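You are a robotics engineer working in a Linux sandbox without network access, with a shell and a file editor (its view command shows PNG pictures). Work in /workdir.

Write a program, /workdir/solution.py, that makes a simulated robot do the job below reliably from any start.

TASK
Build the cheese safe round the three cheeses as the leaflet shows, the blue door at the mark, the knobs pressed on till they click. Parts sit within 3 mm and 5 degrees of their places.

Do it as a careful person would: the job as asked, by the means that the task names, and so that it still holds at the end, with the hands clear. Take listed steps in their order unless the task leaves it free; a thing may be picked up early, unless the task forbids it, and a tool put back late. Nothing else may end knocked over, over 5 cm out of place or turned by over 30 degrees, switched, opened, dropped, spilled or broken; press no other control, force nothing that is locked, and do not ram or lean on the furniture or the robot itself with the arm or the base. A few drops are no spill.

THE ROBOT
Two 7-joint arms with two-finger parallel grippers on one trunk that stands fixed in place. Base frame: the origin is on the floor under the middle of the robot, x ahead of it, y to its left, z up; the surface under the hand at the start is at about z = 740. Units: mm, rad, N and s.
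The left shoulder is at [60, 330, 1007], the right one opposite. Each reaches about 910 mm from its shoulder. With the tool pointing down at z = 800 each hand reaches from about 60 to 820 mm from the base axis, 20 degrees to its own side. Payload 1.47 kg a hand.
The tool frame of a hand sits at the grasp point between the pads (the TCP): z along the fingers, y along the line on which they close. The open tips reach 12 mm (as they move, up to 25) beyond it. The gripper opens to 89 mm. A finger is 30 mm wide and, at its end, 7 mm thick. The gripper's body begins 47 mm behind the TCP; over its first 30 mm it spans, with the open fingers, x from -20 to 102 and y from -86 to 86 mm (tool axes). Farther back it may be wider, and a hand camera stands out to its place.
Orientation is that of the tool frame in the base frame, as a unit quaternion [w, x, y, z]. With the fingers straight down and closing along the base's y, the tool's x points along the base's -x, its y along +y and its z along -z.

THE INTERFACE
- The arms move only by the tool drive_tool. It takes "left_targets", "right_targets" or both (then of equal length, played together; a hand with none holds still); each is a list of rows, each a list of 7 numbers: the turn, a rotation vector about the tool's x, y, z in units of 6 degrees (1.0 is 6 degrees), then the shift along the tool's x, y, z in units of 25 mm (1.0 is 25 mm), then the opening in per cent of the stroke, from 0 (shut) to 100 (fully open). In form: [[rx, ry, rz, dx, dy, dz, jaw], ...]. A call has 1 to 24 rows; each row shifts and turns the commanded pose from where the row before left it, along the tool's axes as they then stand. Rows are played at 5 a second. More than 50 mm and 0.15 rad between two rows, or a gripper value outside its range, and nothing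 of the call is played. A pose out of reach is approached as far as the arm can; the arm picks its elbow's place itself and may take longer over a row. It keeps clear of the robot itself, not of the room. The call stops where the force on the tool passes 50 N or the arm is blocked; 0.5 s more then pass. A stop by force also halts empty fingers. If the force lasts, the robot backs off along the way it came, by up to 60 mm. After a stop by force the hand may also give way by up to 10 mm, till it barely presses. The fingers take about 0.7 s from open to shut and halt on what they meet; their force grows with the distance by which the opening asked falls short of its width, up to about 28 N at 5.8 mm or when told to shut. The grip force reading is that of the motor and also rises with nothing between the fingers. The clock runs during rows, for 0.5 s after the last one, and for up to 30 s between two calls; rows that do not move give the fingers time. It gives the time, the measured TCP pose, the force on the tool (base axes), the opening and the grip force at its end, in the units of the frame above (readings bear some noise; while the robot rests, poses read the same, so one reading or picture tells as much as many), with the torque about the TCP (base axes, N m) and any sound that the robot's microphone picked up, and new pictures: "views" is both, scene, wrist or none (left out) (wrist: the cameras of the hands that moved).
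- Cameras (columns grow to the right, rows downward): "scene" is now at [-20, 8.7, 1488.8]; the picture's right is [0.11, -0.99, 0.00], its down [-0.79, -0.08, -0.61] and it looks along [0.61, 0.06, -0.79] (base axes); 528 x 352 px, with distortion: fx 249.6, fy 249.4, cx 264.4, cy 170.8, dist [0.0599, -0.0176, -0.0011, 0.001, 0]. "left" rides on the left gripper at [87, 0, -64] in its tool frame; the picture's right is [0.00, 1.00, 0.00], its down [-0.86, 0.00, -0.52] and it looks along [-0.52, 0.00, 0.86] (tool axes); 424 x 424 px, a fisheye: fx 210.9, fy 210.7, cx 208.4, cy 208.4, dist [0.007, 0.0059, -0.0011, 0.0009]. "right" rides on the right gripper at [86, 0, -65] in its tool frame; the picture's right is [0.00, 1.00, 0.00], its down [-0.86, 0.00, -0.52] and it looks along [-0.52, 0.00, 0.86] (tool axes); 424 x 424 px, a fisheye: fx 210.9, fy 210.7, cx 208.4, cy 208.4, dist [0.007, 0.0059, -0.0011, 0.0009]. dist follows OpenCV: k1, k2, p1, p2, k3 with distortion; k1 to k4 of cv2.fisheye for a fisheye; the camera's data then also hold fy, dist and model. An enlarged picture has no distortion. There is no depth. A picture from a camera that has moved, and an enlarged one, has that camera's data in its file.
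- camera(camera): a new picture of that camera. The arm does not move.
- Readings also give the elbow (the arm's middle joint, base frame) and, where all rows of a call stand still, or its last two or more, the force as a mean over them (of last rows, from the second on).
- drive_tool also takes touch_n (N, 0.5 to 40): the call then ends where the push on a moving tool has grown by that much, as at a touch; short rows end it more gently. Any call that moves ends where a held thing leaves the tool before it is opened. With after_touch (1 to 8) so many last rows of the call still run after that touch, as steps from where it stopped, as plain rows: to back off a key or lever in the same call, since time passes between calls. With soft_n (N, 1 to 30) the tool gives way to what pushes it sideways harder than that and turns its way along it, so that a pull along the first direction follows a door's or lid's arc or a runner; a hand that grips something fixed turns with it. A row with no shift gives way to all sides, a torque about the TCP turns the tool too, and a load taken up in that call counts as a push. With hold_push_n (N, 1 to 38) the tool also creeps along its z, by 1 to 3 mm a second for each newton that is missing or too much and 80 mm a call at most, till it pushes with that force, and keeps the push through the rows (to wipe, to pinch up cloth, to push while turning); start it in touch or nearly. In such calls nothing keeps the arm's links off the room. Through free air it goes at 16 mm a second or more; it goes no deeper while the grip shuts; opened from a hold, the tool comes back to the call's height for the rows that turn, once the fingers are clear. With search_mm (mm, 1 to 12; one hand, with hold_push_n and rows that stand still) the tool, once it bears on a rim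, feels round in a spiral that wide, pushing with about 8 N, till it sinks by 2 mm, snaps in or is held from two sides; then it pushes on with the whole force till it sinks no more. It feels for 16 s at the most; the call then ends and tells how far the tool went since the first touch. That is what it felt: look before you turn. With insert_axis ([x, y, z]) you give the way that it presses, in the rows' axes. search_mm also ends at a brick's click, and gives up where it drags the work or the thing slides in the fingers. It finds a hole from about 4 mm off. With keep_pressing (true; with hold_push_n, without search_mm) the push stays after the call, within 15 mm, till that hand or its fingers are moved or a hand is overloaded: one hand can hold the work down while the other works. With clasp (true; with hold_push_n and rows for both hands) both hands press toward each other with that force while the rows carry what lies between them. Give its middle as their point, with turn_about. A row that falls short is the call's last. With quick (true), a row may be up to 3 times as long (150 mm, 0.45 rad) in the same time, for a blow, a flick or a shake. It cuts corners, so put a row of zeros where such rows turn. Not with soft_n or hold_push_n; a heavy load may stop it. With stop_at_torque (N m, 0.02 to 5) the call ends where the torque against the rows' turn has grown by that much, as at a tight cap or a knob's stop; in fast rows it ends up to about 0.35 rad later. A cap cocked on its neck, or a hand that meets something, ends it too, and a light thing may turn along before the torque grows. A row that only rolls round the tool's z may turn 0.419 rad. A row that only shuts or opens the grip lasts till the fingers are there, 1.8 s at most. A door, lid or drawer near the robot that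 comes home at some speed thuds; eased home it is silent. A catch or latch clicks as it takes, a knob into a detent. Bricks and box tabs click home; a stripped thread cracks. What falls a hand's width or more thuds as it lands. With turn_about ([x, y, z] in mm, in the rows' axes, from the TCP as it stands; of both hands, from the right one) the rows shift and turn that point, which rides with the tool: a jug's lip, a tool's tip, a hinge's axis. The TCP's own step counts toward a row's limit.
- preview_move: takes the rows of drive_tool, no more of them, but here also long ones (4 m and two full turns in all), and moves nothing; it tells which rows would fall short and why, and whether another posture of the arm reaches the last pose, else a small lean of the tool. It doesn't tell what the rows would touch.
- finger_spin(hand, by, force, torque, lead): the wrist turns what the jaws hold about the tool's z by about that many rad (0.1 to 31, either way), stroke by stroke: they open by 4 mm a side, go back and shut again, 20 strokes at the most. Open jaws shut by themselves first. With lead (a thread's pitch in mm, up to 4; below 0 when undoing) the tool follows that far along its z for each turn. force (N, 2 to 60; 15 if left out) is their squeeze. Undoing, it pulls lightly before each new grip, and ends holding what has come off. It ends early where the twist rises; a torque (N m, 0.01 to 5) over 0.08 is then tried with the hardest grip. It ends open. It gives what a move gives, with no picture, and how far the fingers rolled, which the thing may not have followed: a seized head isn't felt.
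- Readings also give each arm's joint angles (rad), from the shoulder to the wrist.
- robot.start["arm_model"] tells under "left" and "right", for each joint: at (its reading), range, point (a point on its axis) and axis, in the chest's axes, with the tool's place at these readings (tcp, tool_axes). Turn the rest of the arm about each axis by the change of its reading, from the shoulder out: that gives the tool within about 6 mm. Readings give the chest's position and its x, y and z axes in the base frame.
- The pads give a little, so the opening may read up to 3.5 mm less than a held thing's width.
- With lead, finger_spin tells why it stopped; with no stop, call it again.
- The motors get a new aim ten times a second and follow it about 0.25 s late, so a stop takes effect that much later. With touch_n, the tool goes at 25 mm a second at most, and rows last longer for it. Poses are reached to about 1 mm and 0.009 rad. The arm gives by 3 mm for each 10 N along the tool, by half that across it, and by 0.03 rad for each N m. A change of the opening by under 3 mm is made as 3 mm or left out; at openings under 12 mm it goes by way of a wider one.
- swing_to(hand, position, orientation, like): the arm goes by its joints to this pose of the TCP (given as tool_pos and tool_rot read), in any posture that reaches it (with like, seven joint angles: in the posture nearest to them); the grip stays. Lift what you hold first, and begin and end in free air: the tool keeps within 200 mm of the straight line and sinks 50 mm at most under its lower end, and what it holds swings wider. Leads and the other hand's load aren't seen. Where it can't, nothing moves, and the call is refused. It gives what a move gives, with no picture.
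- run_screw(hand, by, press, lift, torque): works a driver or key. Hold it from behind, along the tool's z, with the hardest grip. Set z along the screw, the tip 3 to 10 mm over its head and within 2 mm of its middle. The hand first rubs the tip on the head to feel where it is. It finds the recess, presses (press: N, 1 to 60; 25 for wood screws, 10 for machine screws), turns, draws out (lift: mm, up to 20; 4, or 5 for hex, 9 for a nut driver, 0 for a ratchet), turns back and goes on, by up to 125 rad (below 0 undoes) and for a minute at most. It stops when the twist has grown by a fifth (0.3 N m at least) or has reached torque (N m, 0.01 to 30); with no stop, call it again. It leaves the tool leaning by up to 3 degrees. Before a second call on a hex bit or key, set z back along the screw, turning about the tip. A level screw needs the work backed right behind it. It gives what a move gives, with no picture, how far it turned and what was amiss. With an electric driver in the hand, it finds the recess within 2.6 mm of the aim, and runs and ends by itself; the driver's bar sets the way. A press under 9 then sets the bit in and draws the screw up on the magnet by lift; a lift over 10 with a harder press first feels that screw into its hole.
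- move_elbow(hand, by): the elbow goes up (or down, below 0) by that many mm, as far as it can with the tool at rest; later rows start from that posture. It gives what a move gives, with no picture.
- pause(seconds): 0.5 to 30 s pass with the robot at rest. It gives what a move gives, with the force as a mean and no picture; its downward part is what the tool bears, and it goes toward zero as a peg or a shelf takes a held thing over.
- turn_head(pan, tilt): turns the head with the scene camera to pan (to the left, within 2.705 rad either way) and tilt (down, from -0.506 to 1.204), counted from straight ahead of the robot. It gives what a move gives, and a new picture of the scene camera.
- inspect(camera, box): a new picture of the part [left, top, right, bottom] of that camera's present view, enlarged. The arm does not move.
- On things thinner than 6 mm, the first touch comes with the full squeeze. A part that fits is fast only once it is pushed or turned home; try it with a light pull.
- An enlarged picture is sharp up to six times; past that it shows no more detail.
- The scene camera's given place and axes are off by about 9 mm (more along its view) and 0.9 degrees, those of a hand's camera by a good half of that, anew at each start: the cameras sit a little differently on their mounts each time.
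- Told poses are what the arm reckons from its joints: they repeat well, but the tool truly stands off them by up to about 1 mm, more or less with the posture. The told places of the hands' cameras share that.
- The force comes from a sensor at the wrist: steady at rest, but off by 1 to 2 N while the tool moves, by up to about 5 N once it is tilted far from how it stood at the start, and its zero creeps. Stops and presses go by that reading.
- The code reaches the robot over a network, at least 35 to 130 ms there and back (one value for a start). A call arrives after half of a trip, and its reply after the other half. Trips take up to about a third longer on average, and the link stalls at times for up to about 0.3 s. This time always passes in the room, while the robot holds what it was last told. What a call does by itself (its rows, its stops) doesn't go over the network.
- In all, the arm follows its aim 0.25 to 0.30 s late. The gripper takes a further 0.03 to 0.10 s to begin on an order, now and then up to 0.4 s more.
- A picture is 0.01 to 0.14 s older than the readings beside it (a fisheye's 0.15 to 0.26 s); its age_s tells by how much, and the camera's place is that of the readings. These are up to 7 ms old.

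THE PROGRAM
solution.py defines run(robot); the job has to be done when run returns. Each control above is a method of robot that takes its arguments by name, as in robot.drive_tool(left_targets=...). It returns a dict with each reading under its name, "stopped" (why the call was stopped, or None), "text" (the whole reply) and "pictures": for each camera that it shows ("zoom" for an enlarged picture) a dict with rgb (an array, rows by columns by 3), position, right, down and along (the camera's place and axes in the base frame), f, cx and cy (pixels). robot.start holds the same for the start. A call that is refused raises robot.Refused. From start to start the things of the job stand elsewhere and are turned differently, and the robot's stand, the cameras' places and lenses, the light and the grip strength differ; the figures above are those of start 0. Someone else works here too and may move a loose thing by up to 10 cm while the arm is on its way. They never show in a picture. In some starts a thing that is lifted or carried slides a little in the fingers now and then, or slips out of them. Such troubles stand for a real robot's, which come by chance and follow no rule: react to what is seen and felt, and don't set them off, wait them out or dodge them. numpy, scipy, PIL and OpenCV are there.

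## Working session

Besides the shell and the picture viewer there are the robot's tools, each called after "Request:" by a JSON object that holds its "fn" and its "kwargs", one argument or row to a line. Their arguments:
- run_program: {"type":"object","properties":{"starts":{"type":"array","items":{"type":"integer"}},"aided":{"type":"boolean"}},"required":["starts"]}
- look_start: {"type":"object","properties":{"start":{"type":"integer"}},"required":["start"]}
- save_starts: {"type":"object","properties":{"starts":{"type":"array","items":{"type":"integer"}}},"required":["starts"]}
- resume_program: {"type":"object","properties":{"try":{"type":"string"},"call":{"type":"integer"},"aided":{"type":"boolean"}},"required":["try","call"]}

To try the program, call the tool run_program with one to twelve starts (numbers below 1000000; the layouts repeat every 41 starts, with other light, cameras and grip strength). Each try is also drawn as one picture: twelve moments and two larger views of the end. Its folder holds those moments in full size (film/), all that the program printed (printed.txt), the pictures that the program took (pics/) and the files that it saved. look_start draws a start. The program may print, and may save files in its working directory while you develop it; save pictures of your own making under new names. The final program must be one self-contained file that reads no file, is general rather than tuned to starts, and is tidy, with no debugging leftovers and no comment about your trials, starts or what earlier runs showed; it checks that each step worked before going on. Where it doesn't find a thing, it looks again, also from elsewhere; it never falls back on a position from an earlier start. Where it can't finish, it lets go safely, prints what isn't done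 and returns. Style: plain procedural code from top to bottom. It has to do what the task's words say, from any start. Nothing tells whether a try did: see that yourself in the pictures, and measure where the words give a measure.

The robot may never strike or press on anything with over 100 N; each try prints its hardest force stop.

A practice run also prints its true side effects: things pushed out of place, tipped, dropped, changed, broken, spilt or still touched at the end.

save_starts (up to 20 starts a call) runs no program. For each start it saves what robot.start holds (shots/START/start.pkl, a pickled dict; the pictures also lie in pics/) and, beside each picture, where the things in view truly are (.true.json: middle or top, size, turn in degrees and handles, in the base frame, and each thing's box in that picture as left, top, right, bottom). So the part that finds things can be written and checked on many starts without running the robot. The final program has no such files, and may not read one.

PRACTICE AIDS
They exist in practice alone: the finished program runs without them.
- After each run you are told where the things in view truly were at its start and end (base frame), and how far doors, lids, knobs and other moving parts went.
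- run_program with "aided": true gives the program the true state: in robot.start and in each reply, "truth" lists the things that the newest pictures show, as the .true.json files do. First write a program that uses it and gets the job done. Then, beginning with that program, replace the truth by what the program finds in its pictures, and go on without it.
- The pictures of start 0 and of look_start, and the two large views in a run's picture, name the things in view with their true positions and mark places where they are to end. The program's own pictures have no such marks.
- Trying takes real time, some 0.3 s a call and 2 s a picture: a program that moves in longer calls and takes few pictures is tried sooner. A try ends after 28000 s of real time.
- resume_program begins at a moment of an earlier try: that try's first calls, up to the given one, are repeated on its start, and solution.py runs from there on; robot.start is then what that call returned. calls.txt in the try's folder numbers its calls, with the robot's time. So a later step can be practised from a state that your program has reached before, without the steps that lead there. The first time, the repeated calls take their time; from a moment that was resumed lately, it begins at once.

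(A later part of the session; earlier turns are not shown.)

Request:
{"fn": "run_program", "kwargs": {
  "starts": [42,43,44,46,51,57,59,60],
  "aided": true
}}

```text
start 42: the program ran to its end; ended at 905 s after 608 calls; force stops 0; side effects: none; picture: runs/039_start42/film.png
truly, at the start (base frame, mm): cheese safe base middle [583.0, 57.0, 757.0], turned -172.0 degrees; small round cheese middle [394.0, -62.0, 758.0], turned -5.0 degrees; small round cheese middle [481.0, -224.0, 758.0], turned -90.0 degrees; small round cheese middle [423.0, -344.0, 758.0], turned 95.0 degrees; grooved post middle [360.0, 379.0, 831.0], turned -89.0 degrees; grooved post middle [361.0, 319.0, 831.0], turned -89.0 degrees; grooved post middle [362.0, 259.0, 831.0], turned 91.0 degrees; grooved post middle [363.0, 199.0, 831.0], turned 1.0 degrees; gauze panel middle [479.0, 353.0, 810.0], turned -99.0 degrees; gauze panel middle [520.0, 346.0, 810.0], turned -99.0 degrees; gauze panel middle [562.0, 340.0, 810.0], turned -99.0 degrees; sliding door panel middle [605.0, 333.0, 829.0], turned -99.0 degrees; cheese safe roof middle [711.0, -273.0, 757.0], turned 153.0 degrees; post knob middle [352.0, 24.0, 750.0], turned 150.0 degrees; post knob middle [390.0, 124.0, 750.0], turned 153.0 degrees; post knob middle [412.0, 36.0, 750.0], turned -169.0 degrees
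truly, at the end (base frame, mm): cheese safe base middle [549.0, 90.0, 757.0], turned -172.0 degrees; small round cheese middle [554.0, 60.0, 788.0], turned 2.0 degrees; small round cheese middle [581.0, 127.0, 788.0], turned -82.0 degrees; small round cheese middle [511.0, 117.0, 788.0], turned 57.0 degrees; grooved post middle [640.0, 21.0, 837.0], turned 99.0 degrees; grooved post middle [619.0, 180.0, 838.0], turned -172.0 degrees; grooved post middle [460.0, 159.0, 837.0], turned -82.0 degrees; grooved post middle [480.0, 0.0, 838.0], turned 8.0 degrees; gauze panel middle [629.0, 100.0, 834.0], turned -83.0 degrees; gauze panel middle [561.0, 11.0, 834.0], turned 8.0 degrees; gauze panel middle [470.0, 80.0, 834.0], turned -82.0 degrees; sliding door panel middle [539.0, 169.0, 853.0], turned 7.0 degrees; cheese safe roof middle [550.0, 91.0, 917.0], turned -173.0 degrees; post knob middle [622.0, 185.0, 921.0], turned 158.0 degrees; post knob middle [644.0, 18.0, 921.0], turned 158.0 degrees; post knob middle [455.0, 163.0, 921.0], turned -159.0 degrees
.................................................................................................................................................................................................................................................................
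.......................................................................................................................................................................................................................................................................................................................................................................................................................................................................................................................................................................................................................................................................................................................................................................................................................................................................................................................................................................................................................................
.......................................................................................................................................................................................................................................................................................................................................................................................................................................................................................................................................................................................................................................................................................................................................................................................................................................................................................................................................................................................................................................
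== end 905.4 real 1663 fitted 16 troubles [(357, 'the roof slipped out of the fingers'), (396, 'the knob slipped out of the fingers'), (418, 'the robot refused: the rows must be a list of 1 to'), (561, 'the door hangs lower than it seemed')]

start 43: the program ran to its end; ended at 483 s after 320 calls; force stops 0; side effects: none; picture: runs/039_start43/film.png
truly, at the start (base frame, mm): cheese safe base middle [628.0, 94.0, 757.0], turned -178.0 degrees; small round cheese middle [408.0, -80.0, 758.0], turned -62.0 degrees; small round cheese middle [470.0, -286.0, 758.0], turned -104.0 degrees; small round cheese middle [420.0, -363.0, 758.0], turned -95.0 degrees; grooved post middle [420.0, 466.0, 831.0], turned -76.0 degrees; grooved post middle [435.0, 408.0, 831.0], turned -76.0 degrees; grooved post middle [449.0, 350.0, 831.0], turned 104.0 degrees; grooved post middle [464.0, 291.0, 831.0], turned 14.0 degrees; gauze panel middle [582.0, 392.0, 810.0], turned -83.0 degrees; gauze panel middle [624.0, 398.0, 810.0], turned -83.0 degrees; gauze panel middle [665.0, 403.0, 810.0], turned -83.0 degrees; sliding door panel middle [709.0, 409.0, 829.0], turned -83.0 degrees; cheese safe roof middle [710.0, -252.0, 757.0], turned 111.0 degrees; post knob middle [412.0, 147.0, 750.0], turned -53.0 degrees; post knob middle [396.0, 81.0, 750.0], turned -168.0 degrees; post knob middle [439.0, 15.0, 750.0], turned 175.0 degrees
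truly, at the end (base frame, mm): cheese safe base middle [520.0, 130.0, 757.0], turned -165.0 degrees; small round cheese middle [582.0, 131.0, 790.0], turned -55.0 degrees; small round cheese middle [546.0, 171.0, 788.0], turned 1.0 degrees; small round cheese middle [529.0, 101.0, 788.0], turned -35.0 degrees; grooved post middle [420.0, 466.0, 831.0], turned -76.0 degrees; grooved post middle [435.0, 408.0, 831.0], turned -76.0 degrees; grooved post middle [449.0, 350.0, 831.0], turned 104.0 degrees; grooved post middle [464.0, 291.0, 831.0], turned 14.0 degrees; gauze panel middle [582.0, 392.0, 810.0], turned -83.0 degrees; gauze panel middle [624.0, 398.0, 810.0], turned -83.0 degrees; gauze panel middle [665.0, 403.0, 810.0], turned -83.0 degrees; sliding door panel middle [709.0, 409.0, 829.0], turned -83.0 degrees; cheese safe roof middle [710.0, -252.0, 757.0], turned 111.0 degrees; post knob middle [613.0, -97.0, 750.0], turned -53.0 degrees; post knob middle [457.0, -181.0, 750.0], turned -169.0 degrees; post knob middle [494.0, -109.0, 750.0], turned 160.0 degrees
.
.......................................................................................................................................................................................................................................................................................................................................................................................................................................................................................................................................................................................................................................................................................................................................................................................................................................................................................................................................................................................................................................
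.......................................................................................................................................................................................................................................................................................................................................................................................................................................................................................................................................................................................................................................................................................................................................................................................................................................................................................................................................................................................................................................
== end 482.5 real 871 fitted 2 troubles [(97, 'the cheese slipped out of the fingers'), (114, 'the cheese is not where it was'), (165, 'the cheese is not where it was'), (200, 'the cheese is not where it was'), (214, 'the cheese is not where it was'), (233, 'the cheese is not where it was'), (252, 'the cheese is not where it was'), (266, 'the cheese is not where it was'), (285, 'the cheese is not where it was'), (304, 'the cheese is not where it was'), (318, 'the cheese is not where it was')]

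start 44: the program ran to its end; ended at 943 s after 639 calls; force stops 0; side effects: none; picture: runs/039_start44/film.png
truly, at the start (base frame, mm): cheese safe base middle [575.0, 0.0, 757.0], turned -98.0 degrees; small round cheese middle [338.0, -63.0, 758.0], turned 132.0 degrees; small round cheese middle [496.0, -181.0, 758.0], turned -66.0 degrees; small round cheese middle [475.0, -303.0, 758.0], turned -97.0 degrees; grooved post middle [376.0, 482.0, 831.0], turned -94.0 degrees; grooved post middle [373.0, 422.0, 831.0], turned -94.0 degrees; grooved post middle [369.0, 362.0, 831.0], turned 86.0 degrees; grooved post middle [365.0, 302.0, 831.0], turned -4.0 degrees; gauze panel middle [501.0, 294.0, 810.0], turned -101.0 degrees; gauze panel middle [543.0, 286.0, 810.0], turned -101.0 degrees; gauze panel middle [584.0, 278.0, 810.0], turned -101.0 degrees; sliding door panel middle [627.0, 269.0, 829.0], turned -101.0 degrees; cheese safe roof middle [671.0, -317.0, 757.0], turned -171.0 degrees; post knob middle [375.0, 197.0, 750.0], turned -95.0 degrees; post knob middle [304.0, 239.0, 750.0], turned 43.0 degrees; post knob middle [394.0, 80.0, 750.0], turned 121.0 degrees
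truly, at the end (base frame, mm): cheese safe base middle [490.0, -10.0, 757.0], turned -98.0 degrees; small round cheese middle [455.0, -42.0, 788.0], turned 139.0 degrees; small round cheese middle [522.0, -14.0, 788.0], turned -74.0 degrees; small round cheese middle [463.0, 31.0, 788.0], turned -1.0 degrees; grooved post middle [558.0, -101.0, 837.0], turned 83.0 degrees; grooved post middle [422.0, 80.0, 837.0], turned -98.0 degrees; grooved post middle [399.0, -78.0, 838.0], turned -8.0 degrees; gauze panel middle [479.0, -90.0, 834.0], turned -8.0 degrees; gauze panel middle [502.0, 69.0, 834.0], turned 172.0 degrees; sliding door panel middle [410.0, 2.0, 853.0], turned -98.0 degrees; cheese safe roof middle [490.0, -11.0, 917.0], turned -98.0 degrees; post knob middle [561.0, -105.0, 921.0], turned -102.0 degrees; post knob middle [395.0, -82.0, 921.0], turned 49.0 degrees; post knob middle [419.0, 85.0, 921.0], turned 130.0 degrees; post knob middle [586.0, 61.0, 921.0], turned 83.0 degrees; post holder middle [371.0, 392.0, 752.0], turned -94.0 degrees
..............................................................................................................................................................................................................................................................................................................................
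.......................................................................................................................................................................................................................................................................................................................................................................................................................................................................................................................................................................................................................................................................................................................................................................................................................................................................................................................................................................................................................................
.......................................................................................................................................................................................................................................................................................................................................................................................................................................................................................................................................................................................................................................................................................................................................................................................................................................................................................................................................................................................................................................
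== end 942.7 real 1874 fitted 16 troubles [(357, 'the roof slipped out of the fingers'), (396, 'the knob slipped out of the fingers'), (416, 'the knob slipped out of the fingers')]

start 46: the program ran to its end; ended at 454 s after 286 calls; force stops 0; side effects: none; picture: runs/039_start46/film.png
truly, at the start (base frame, mm): cheese safe base middle [559.0, -30.0, 757.0], turned -178.0 degrees; small round cheese middle [420.0, -273.0, 758.0], turned -138.0 degrees; small round cheese middle [424.0, -412.0, 758.0], turned 21.0 degrees; small round cheese middle [518.0, -554.0, 758.0], turned -160.0 degrees; grooved post middle [411.0, 326.0, 831.0], turned -86.0 degrees; grooved post middle [416.0, 266.0, 831.0], turned -86.0 degrees; grooved post middle [420.0, 206.0, 831.0], turned 94.0 degrees; grooved post middle [425.0, 146.0, 831.0], turned 4.0 degrees; gauze panel middle [515.0, 234.0, 810.0], turned -75.0 degrees; gauze panel middle [556.0, 245.0, 810.0], turned -75.0 degrees; gauze panel middle [596.0, 256.0, 810.0], turned -75.0 degrees; sliding door panel middle [639.0, 268.0, 829.0], turned -75.0 degrees; cheese safe roof middle [623.0, -331.0, 757.0], turned -120.0 degrees; post knob middle [415.0, 63.0, 750.0], turned 110.0 degrees; post knob middle [402.0, -3.0, 750.0], turned 61.0 degrees; post knob middle [363.0, -59.0, 750.0], turned 174.0 degrees
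truly, at the end (base frame, mm): cheese safe base middle [480.0, -29.0, 757.0], turned -180.0 degrees; small round cheese middle [461.0, -124.0, 788.0], turned -145.0 degrees; small round cheese middle [481.0, -60.0, 788.0], turned 111.0 degrees; small round cheese middle [518.0, 3.0, 788.0], turned -159.0 degrees; grooved post middle [411.0, 326.0, 831.0], turned -86.0 degrees; grooved post middle [416.0, 266.0, 831.0], turned -86.0 degrees; grooved post middle [420.0, 206.0, 831.0], turned 94.0 degrees; grooved post middle [425.0, 146.0, 831.0], turned 4.0 degrees; gauze panel middle [515.0, 234.0, 810.0], turned -75.0 degrees; gauze panel middle [556.0, 245.0, 810.0], turned -75.0 degrees; gauze panel middle [596.0, 256.0, 810.0], turned -75.0 degrees; sliding door panel middle [639.0, 268.0, 829.0], turned -75.0 degrees; cheese safe roof middle [623.0, -331.0, 757.0], turned -120.0 degrees; post knob middle [612.0, -540.0, 750.0], turned 108.0 degrees; post knob middle [528.0, -479.0, 750.0], turned 28.0 degrees; post knob middle [455.0, -492.0, 750.0], turned 144.0 degrees
.........................................
.......................................................................................................................................................................................................................................................................................................................................................................................................................................................................................................................................................................................................................................................................................................................................................................................................................................................................................................................................................................................................................................
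.......................................................................................................................................................................................................................................................................................................................................................................................................................................................................................................................................................................................................................................................................................................................................................................................................................................................................................................................................................................................................................................
== end 453.6 real 838 fitted 2 troubles [(123, 'the cheese slipped out of the fingers'), (172, 'the cheese is not where it was'), (186, 'the cheese is not where it was'), (200, 'the cheese is not where it was'), (214, 'the cheese is not where it was'), (228, 'the cheese is not where it was'), (242, 'the cheese is not where it was'), (256, 'the cheese is not where it was'), (270, 'the cheese is not where it was'), (284, 'the cheese is not where it was')]

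start 51: the program ran to its end; ended at 278 s after 186 calls; force stops 0; side effects: none; picture: runs/039_start51/film.png
truly, at the start (base frame, mm): cheese safe base middle [512.0, 94.0, 757.0], turned 88.0 degrees; small round cheese middle [308.0, -222.0, 758.0], turned -11.0 degrees; small round cheese middle [329.0, -385.0, 758.0], turned 94.0 degrees; small round cheese middle [439.0, -381.0, 758.0], turned 130.0 degrees; grooved post middle [400.0, 484.0, 831.0], turned -105.0 degrees; grooved post middle [384.0, 426.0, 831.0], turned -105.0 degrees; grooved post middle [368.0, 368.0, 831.0], turned 75.0 degrees; grooved post middle [353.0, 310.0, 831.0], turned -15.0 degrees; gauze panel middle [517.0, 355.0, 810.0], turned -77.0 degrees; gauze panel middle [558.0, 365.0, 810.0], turned -77.0 degrees; gauze panel middle [599.0, 375.0, 810.0], turned -77.0 degrees; sliding door panel middle [642.0, 385.0, 829.0], turned -77.0 degrees; cheese safe roof middle [481.0, -212.0, 757.0], turned -87.0 degrees; post knob middle [336.0, 81.0, 750.0], turned -175.0 degrees; post knob middle [373.0, 174.0, 750.0], turned -82.0 degrees; post knob middle [296.0, 1.0, 750.0], turned 175.0 degrees
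truly, at the end (base frame, mm): cheese safe base middle [512.0, 94.0, 757.0], turned 88.0 degrees; small round cheese middle [308.0, -222.0, 758.0], turned -11.0 degrees; small round cheese middle [333.0, -315.0, 758.0], turned 93.0 degrees; small round cheese middle [439.0, -381.0, 758.0], turned 130.0 degrees; grooved post middle [400.0, 484.0, 831.0], turned -105.0 degrees; grooved post middle [384.0, 426.0, 831.0], turned -105.0 degrees; grooved post middle [368.0, 368.0, 831.0], turned 75.0 degrees; grooved post middle [353.0, 310.0, 831.0], turned -15.0 degrees; gauze panel middle [517.0, 355.0, 810.0], turned -77.0 degrees; gauze panel middle [558.0, 365.0, 810.0], turned -77.0 degrees; gauze panel middle [599.0, 375.0, 810.0], turned -77.0 degrees; sliding door panel middle [642.0, 385.0, 829.0], turned -77.0 degrees; cheese safe roof middle [481.0, -212.0, 757.0], turned -87.0 degrees; post knob middle [336.0, 84.0, 750.0], turned -176.0 degrees; post knob middle [671.0, -238.0, 750.0], turned -81.0 degrees; post knob middle [296.0, 1.0, 750.0], turned 175.0 degrees
...........................................................................................
.......................................................................................................................................................................................................................................................................................................................................................................................................................................................................................................................................................................................................................................................................................................................................................................................................................................................................................................................................................................................................................................
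.......................................................................................................................................................................................................................................................................................................................................................................................................................................................................................................................................................................................................................................................................................................................................................................................................................................................................................................................................................................................................................................
== end 277.9 real 550 fitted 0 troubles [(71, 'the cheese is not where it was'), (86, 'the cheese is not where it was'), (100, 'the cheese is not where it was'), (114, 'the cheese is not where it was'), (128, 'the cheese is not where it was'), (142, 'the cheese is not where it was'), (156, 'the cheese is not where it was'), (170, 'the cheese is not where it was'), (184, 'the cheese is not where it was')]

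start 57: the program ran to its end; ended at 937 s after 614 calls; force stops 0; side effects: none; picture: runs/039_start57/film.png
truly, at the start (base frame, mm): cheese safe base middle [500.0, 94.0, 757.0], turned 97.0 degrees; small round cheese middle [332.0, -165.0, 758.0], turned 150.0 degrees; small round cheese middle [331.0, -256.0, 758.0], turned 141.0 degrees; small round cheese middle [309.0, -364.0, 758.0], turned 10.0 degrees; grooved post middle [339.0, 459.0, 831.0], turned -83.0 degrees; grooved post middle [346.0, 399.0, 831.0], turned -83.0 degrees; grooved post middle [353.0, 340.0, 831.0], turned 97.0 degrees; grooved post middle [359.0, 280.0, 831.0], turned 7.0 degrees; gauze panel middle [470.0, 336.0, 810.0], turned -90.0 degrees; gauze panel middle [512.0, 337.0, 810.0], turned -90.0 degrees; gauze panel middle [554.0, 337.0, 810.0], turned -90.0 degrees; sliding door panel middle [598.0, 337.0, 829.0], turned -90.0 degrees; cheese safe roof middle [534.0, -233.0, 757.0], turned 90.0 degrees; post knob middle [354.0, 138.0, 750.0], turned -13.0 degrees; post knob middle [359.0, 92.0, 750.0], turned -86.0 degrees; post knob middle [280.0, -13.0, 750.0], turned -67.0 degrees
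truly, at the end (base frame, mm): cheese safe base middle [500.0, 94.0, 757.0], turned 97.0 degrees; small round cheese middle [528.0, 135.0, 788.0], turned 172.0 degrees; small round cheese middle [470.0, 91.0, 788.0], turned 118.0 degrees; small round cheese middle [537.0, 61.0, 788.0], turned 2.0 degrees; grooved post middle [589.0, 24.0, 837.0], turned 97.0 degrees; grooved post middle [411.0, 164.0, 837.0], turned -83.0 degrees; grooved post middle [430.0, 5.0, 838.0], turned 6.0 degrees; gauze panel middle [510.0, 15.0, 834.0], turned 7.0 degrees; gauze panel middle [421.0, 85.0, 834.0], turned -83.0 degrees; sliding door panel middle [580.0, 104.0, 853.0], turned -83.0 degrees; cheese safe roof middle [501.0, 95.0, 917.0], turned 97.0 degrees; post knob middle [427.0, 1.0, 921.0], turned -23.0 degrees; post knob middle [407.0, 168.0, 921.0], turned -27.0 degrees; post knob middle [574.0, 187.0, 921.0], turned -67.0 degrees; post knob middle [594.0, 21.0, 921.0], turned 132.0 degrees; post holder middle [349.0, 369.0, 752.0], turned -83.0 degrees
...............................................................................................................................................................................................................................................................................................................
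.......................................................................................................................................................................................................................................................................................................................................................................................................................................................................................................................................................................................................................................................................................................................................................................................................................................................................................................................................................................................................................................
.......................................................................................................................................................................................................................................................................................................................................................................................................................................................................................................................................................................................................................................................................................................................................................................................................................................................................................................................................................................................................................................
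== end 936.9 real 1846 fitted 16 troubles [(350, 'the roof slipped out of the fingers'), (392, 'the knob slipped out of the fingers'), (415, 'the robot refused: the rows must be a list of 1 to')]

start 59: the program ran to its end; ended at 1003 s after 634 calls; force stops 0; side effects: none; picture: runs/039_start59/film.png
truly, at the start (base frame, mm): cheese safe base middle [562.0, 57.0, 757.0], turned -79.0 degrees; small round cheese middle [407.0, -148.0, 758.0], turned -127.0 degrees; small round cheese middle [313.0, -302.0, 758.0], turned -173.0 degrees; small round cheese middle [427.0, -482.0, 758.0], turned -95.0 degrees; grooved post middle [365.0, 450.0, 831.0], turned -83.0 degrees; grooved post middle [372.0, 390.0, 831.0], turned -83.0 degrees; grooved post middle [379.0, 331.0, 831.0], turned 97.0 degrees; grooved post middle [386.0, 271.0, 831.0], turned 7.0 degrees; gauze panel middle [503.0, 301.0, 810.0], turned -65.0 degrees; gauze panel middle [541.0, 319.0, 810.0], turned -65.0 degrees; gauze panel middle [579.0, 336.0, 810.0], turned -65.0 degrees; sliding door panel middle [618.0, 355.0, 829.0], turned -65.0 degrees; cheese safe roof middle [628.0, -293.0, 757.0], turned 179.0 degrees; post knob middle [396.0, 194.0, 750.0], turned -61.0 degrees; post knob middle [390.0, 21.0, 750.0], turned 109.0 degrees; post knob middle [344.0, 47.0, 750.0], turned 4.0 degrees
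truly, at the end (base frame, mm): cheese safe base middle [538.0, 70.0, 757.0], turned -79.0 degrees; small round cheese middle [515.0, 30.0, 788.0], turned -131.0 degrees; small round cheese middle [500.0, 101.0, 788.0], turned -102.0 degrees; small round cheese middle [570.0, 76.0, 788.0], turned -24.0 degrees; grooved post middle [632.0, 7.0, 838.0], turned 101.0 degrees; grooved post middle [444.0, 133.0, 838.0], turned -79.0 degrees; grooved post middle [475.0, -24.0, 837.0], turned 11.0 degrees; gauze panel middle [617.0, 86.0, 834.0], turned -79.0 degrees; gauze panel middle [554.0, -8.0, 834.0], turned 11.0 degrees; sliding door panel middle [459.0, 54.0, 853.0], turned -79.0 degrees; cheese safe roof middle [538.0, 70.0, 917.0], turned -79.0 degrees; post knob middle [637.0, 4.0, 921.0], turned -48.0 degrees; post knob middle [472.0, -29.0, 921.0], turned 167.0 degrees; post knob middle [605.0, 169.0, 921.0], turned 16.0 degrees; post knob middle [439.0, 137.0, 921.0], turned -12.0 degrees; post holder middle [375.0, 361.0, 752.0], turned -83.0 degrees
...............................................................................................................................................................................................................................................................
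.......................................................................................................................................................................................................................................................................................................................................................................................................................................................................................................................................................................................................................................................................................................................................................................................................................................................................................................................................................................................................................................
.......................................................................................................................................................................................................................................................................................................................................................................................................................................................................................................................................................................................................................................................................................................................................................................................................................................................................................................................................................................................................................................
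== end 1002.8 real 1909 fitted 16 troubles [(87, 'the cheese slipped out of the fingers'), (399, 'the roof slipped out of the fingers'), (441, 'the knob slipped out of the fingers'), (463, 'the robot refused: the rows must be a list of 1 to')]

start 60: the program ran to its end; ended at 659 s after 471 calls; force stops 0; side effects: none; picture: runs/039_start60/film.png
truly, at the start (base frame, mm): cheese safe base middle [573.0, 10.0, 757.0], turned -6.0 degrees; small round cheese middle [315.0, -35.0, 758.0], turned -15.0 degrees; small round cheese middle [337.0, -150.0, 758.0], turned 76.0 degrees; small round cheese middle [365.0, -378.0, 758.0], turned 65.0 degrees; grooved post middle [340.0, 492.0, 831.0], turned -102.0 degrees; grooved post middle [328.0, 434.0, 831.0], turned -102.0 degrees; grooved post middle [315.0, 375.0, 831.0], turned 78.0 degrees; grooved post middle [303.0, 316.0, 831.0], turned -12.0 degrees; gauze panel middle [495.0, 262.0, 810.0], turned -93.0 degrees; gauze panel middle [537.0, 260.0, 810.0], turned -93.0 degrees; gauze panel middle [579.0, 257.0, 810.0], turned -93.0 degrees; sliding door panel middle [623.0, 255.0, 829.0], turned -93.0 degrees; cheese safe roof middle [567.0, -287.0, 757.0], turned 95.0 degrees; post knob middle [303.0, 93.0, 750.0], turned -79.0 degrees; post knob middle [364.0, 229.0, 750.0], turned 48.0 degrees; post knob middle [382.0, -17.0, 750.0], turned -107.0 degrees
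truly, at the end (base frame, mm): cheese safe base middle [514.0, 9.0, 757.0], turned -9.0 degrees; small round cheese middle [546.0, -28.0, 788.0], turned -25.0 degrees; small round cheese middle [475.0, -15.0, 788.0], turned 67.0 degrees; small round cheese middle [519.0, 40.0, 788.0], turned 116.0 degrees; grooved post middle [581.0, -82.0, 837.0], turned 80.0 degrees; grooved post middle [606.0, 76.0, 837.0], turned 171.0 degrees; grooved post middle [448.0, 101.0, 837.0], turned -99.0 degrees; grooved post middle [423.0, -57.0, 837.0], turned -9.0 degrees; gauze panel middle [500.0, 316.0, 829.0], turned 86.0 degrees; gauze panel middle [537.0, 260.0, 810.0], turned -93.0 degrees; gauze panel middle [579.0, 257.0, 810.0], turned -93.0 degrees; sliding door panel middle [621.0, 255.0, 829.0], turned -93.0 degrees; cheese safe roof middle [567.0, -287.0, 757.0], turned 95.0 degrees; post knob middle [303.0, 93.0, 750.0], turned -79.0 degrees; post knob middle [364.0, 229.0, 750.0], turned 48.0 degrees; post knob middle [372.0, -240.0, 750.0], turned -105.0 degrees
.......................................................................
.......................................................................................................................................................................................................................................................................................................................................................................................................................................................................................................................................................................................................................................................................................................................................................................................................................................................................................................................................................................................................................................
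.......................................................................................................................................................................................................................................................................................................................................................................................................................................................................................................................................................................................................................................................................................................................................................................................................................................................................................................................................................................................................................................
== end 659.2 real 1227 fitted 7 troubles [(273, 'the panel does not go down its grooves'), (283, 'the base is not where it was'), (344, 'the panel does not go down its grooves'), (366, 'the panel does not go down its grooves'), (405, 'the panel is not where it was'), (421, 'the panel is not where it was'), (437, 'the panel is not where it was'), (453, 'the panel is not where it was'), (469, 'the panel is not where it was')]
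```

```bash
cd /workdir && ls && ls src dev && wc -l src/*
```

```text
__pycache__
dev
pics
runs
shots
solution.py
src
start0
dev:
a.py
b.py
build.sh
c.py
e1.py
e2.py
e3.py
e4.py
e5.py
e6.py
ed.py
fits.sh
full.py
geo.py
heldcases.pkl
hooks.py
inject.py
kin.py
lay.py
layouts.pkl
lib0.py
log.sh
m.png
m2.png
mont.py
montage.py
off.py
p.py
r1.py
r2.py
r3.py
r4.py
r5.py
r6.py
slides.py
src_033
sv.py
t1.py
t10.py
t11.py
t12.py
t13.py
t14.py
t15.py
t16.py
t17.py
t2.py
t3.py
t4.py
t5.py
t6.py
t7.py
t8.py
t9.py
x.py
x_carry.py
x_drop.py
x_inj.py
x_sheet.py

src:
a_head.py
b_kit.py
c_vision.py
d_motion.py
e_find.py
f_plan.py
g_steps.py
z_run.py
  154 src/a_head.py
  139 src/b_kit.py
  235 src/c_vision.py
  204 src/d_motion.py
  344 src/e_find.py
  210 src/f_plan.py
  372 src/g_steps.py
  133 src/z_run.py
 1791 total
```

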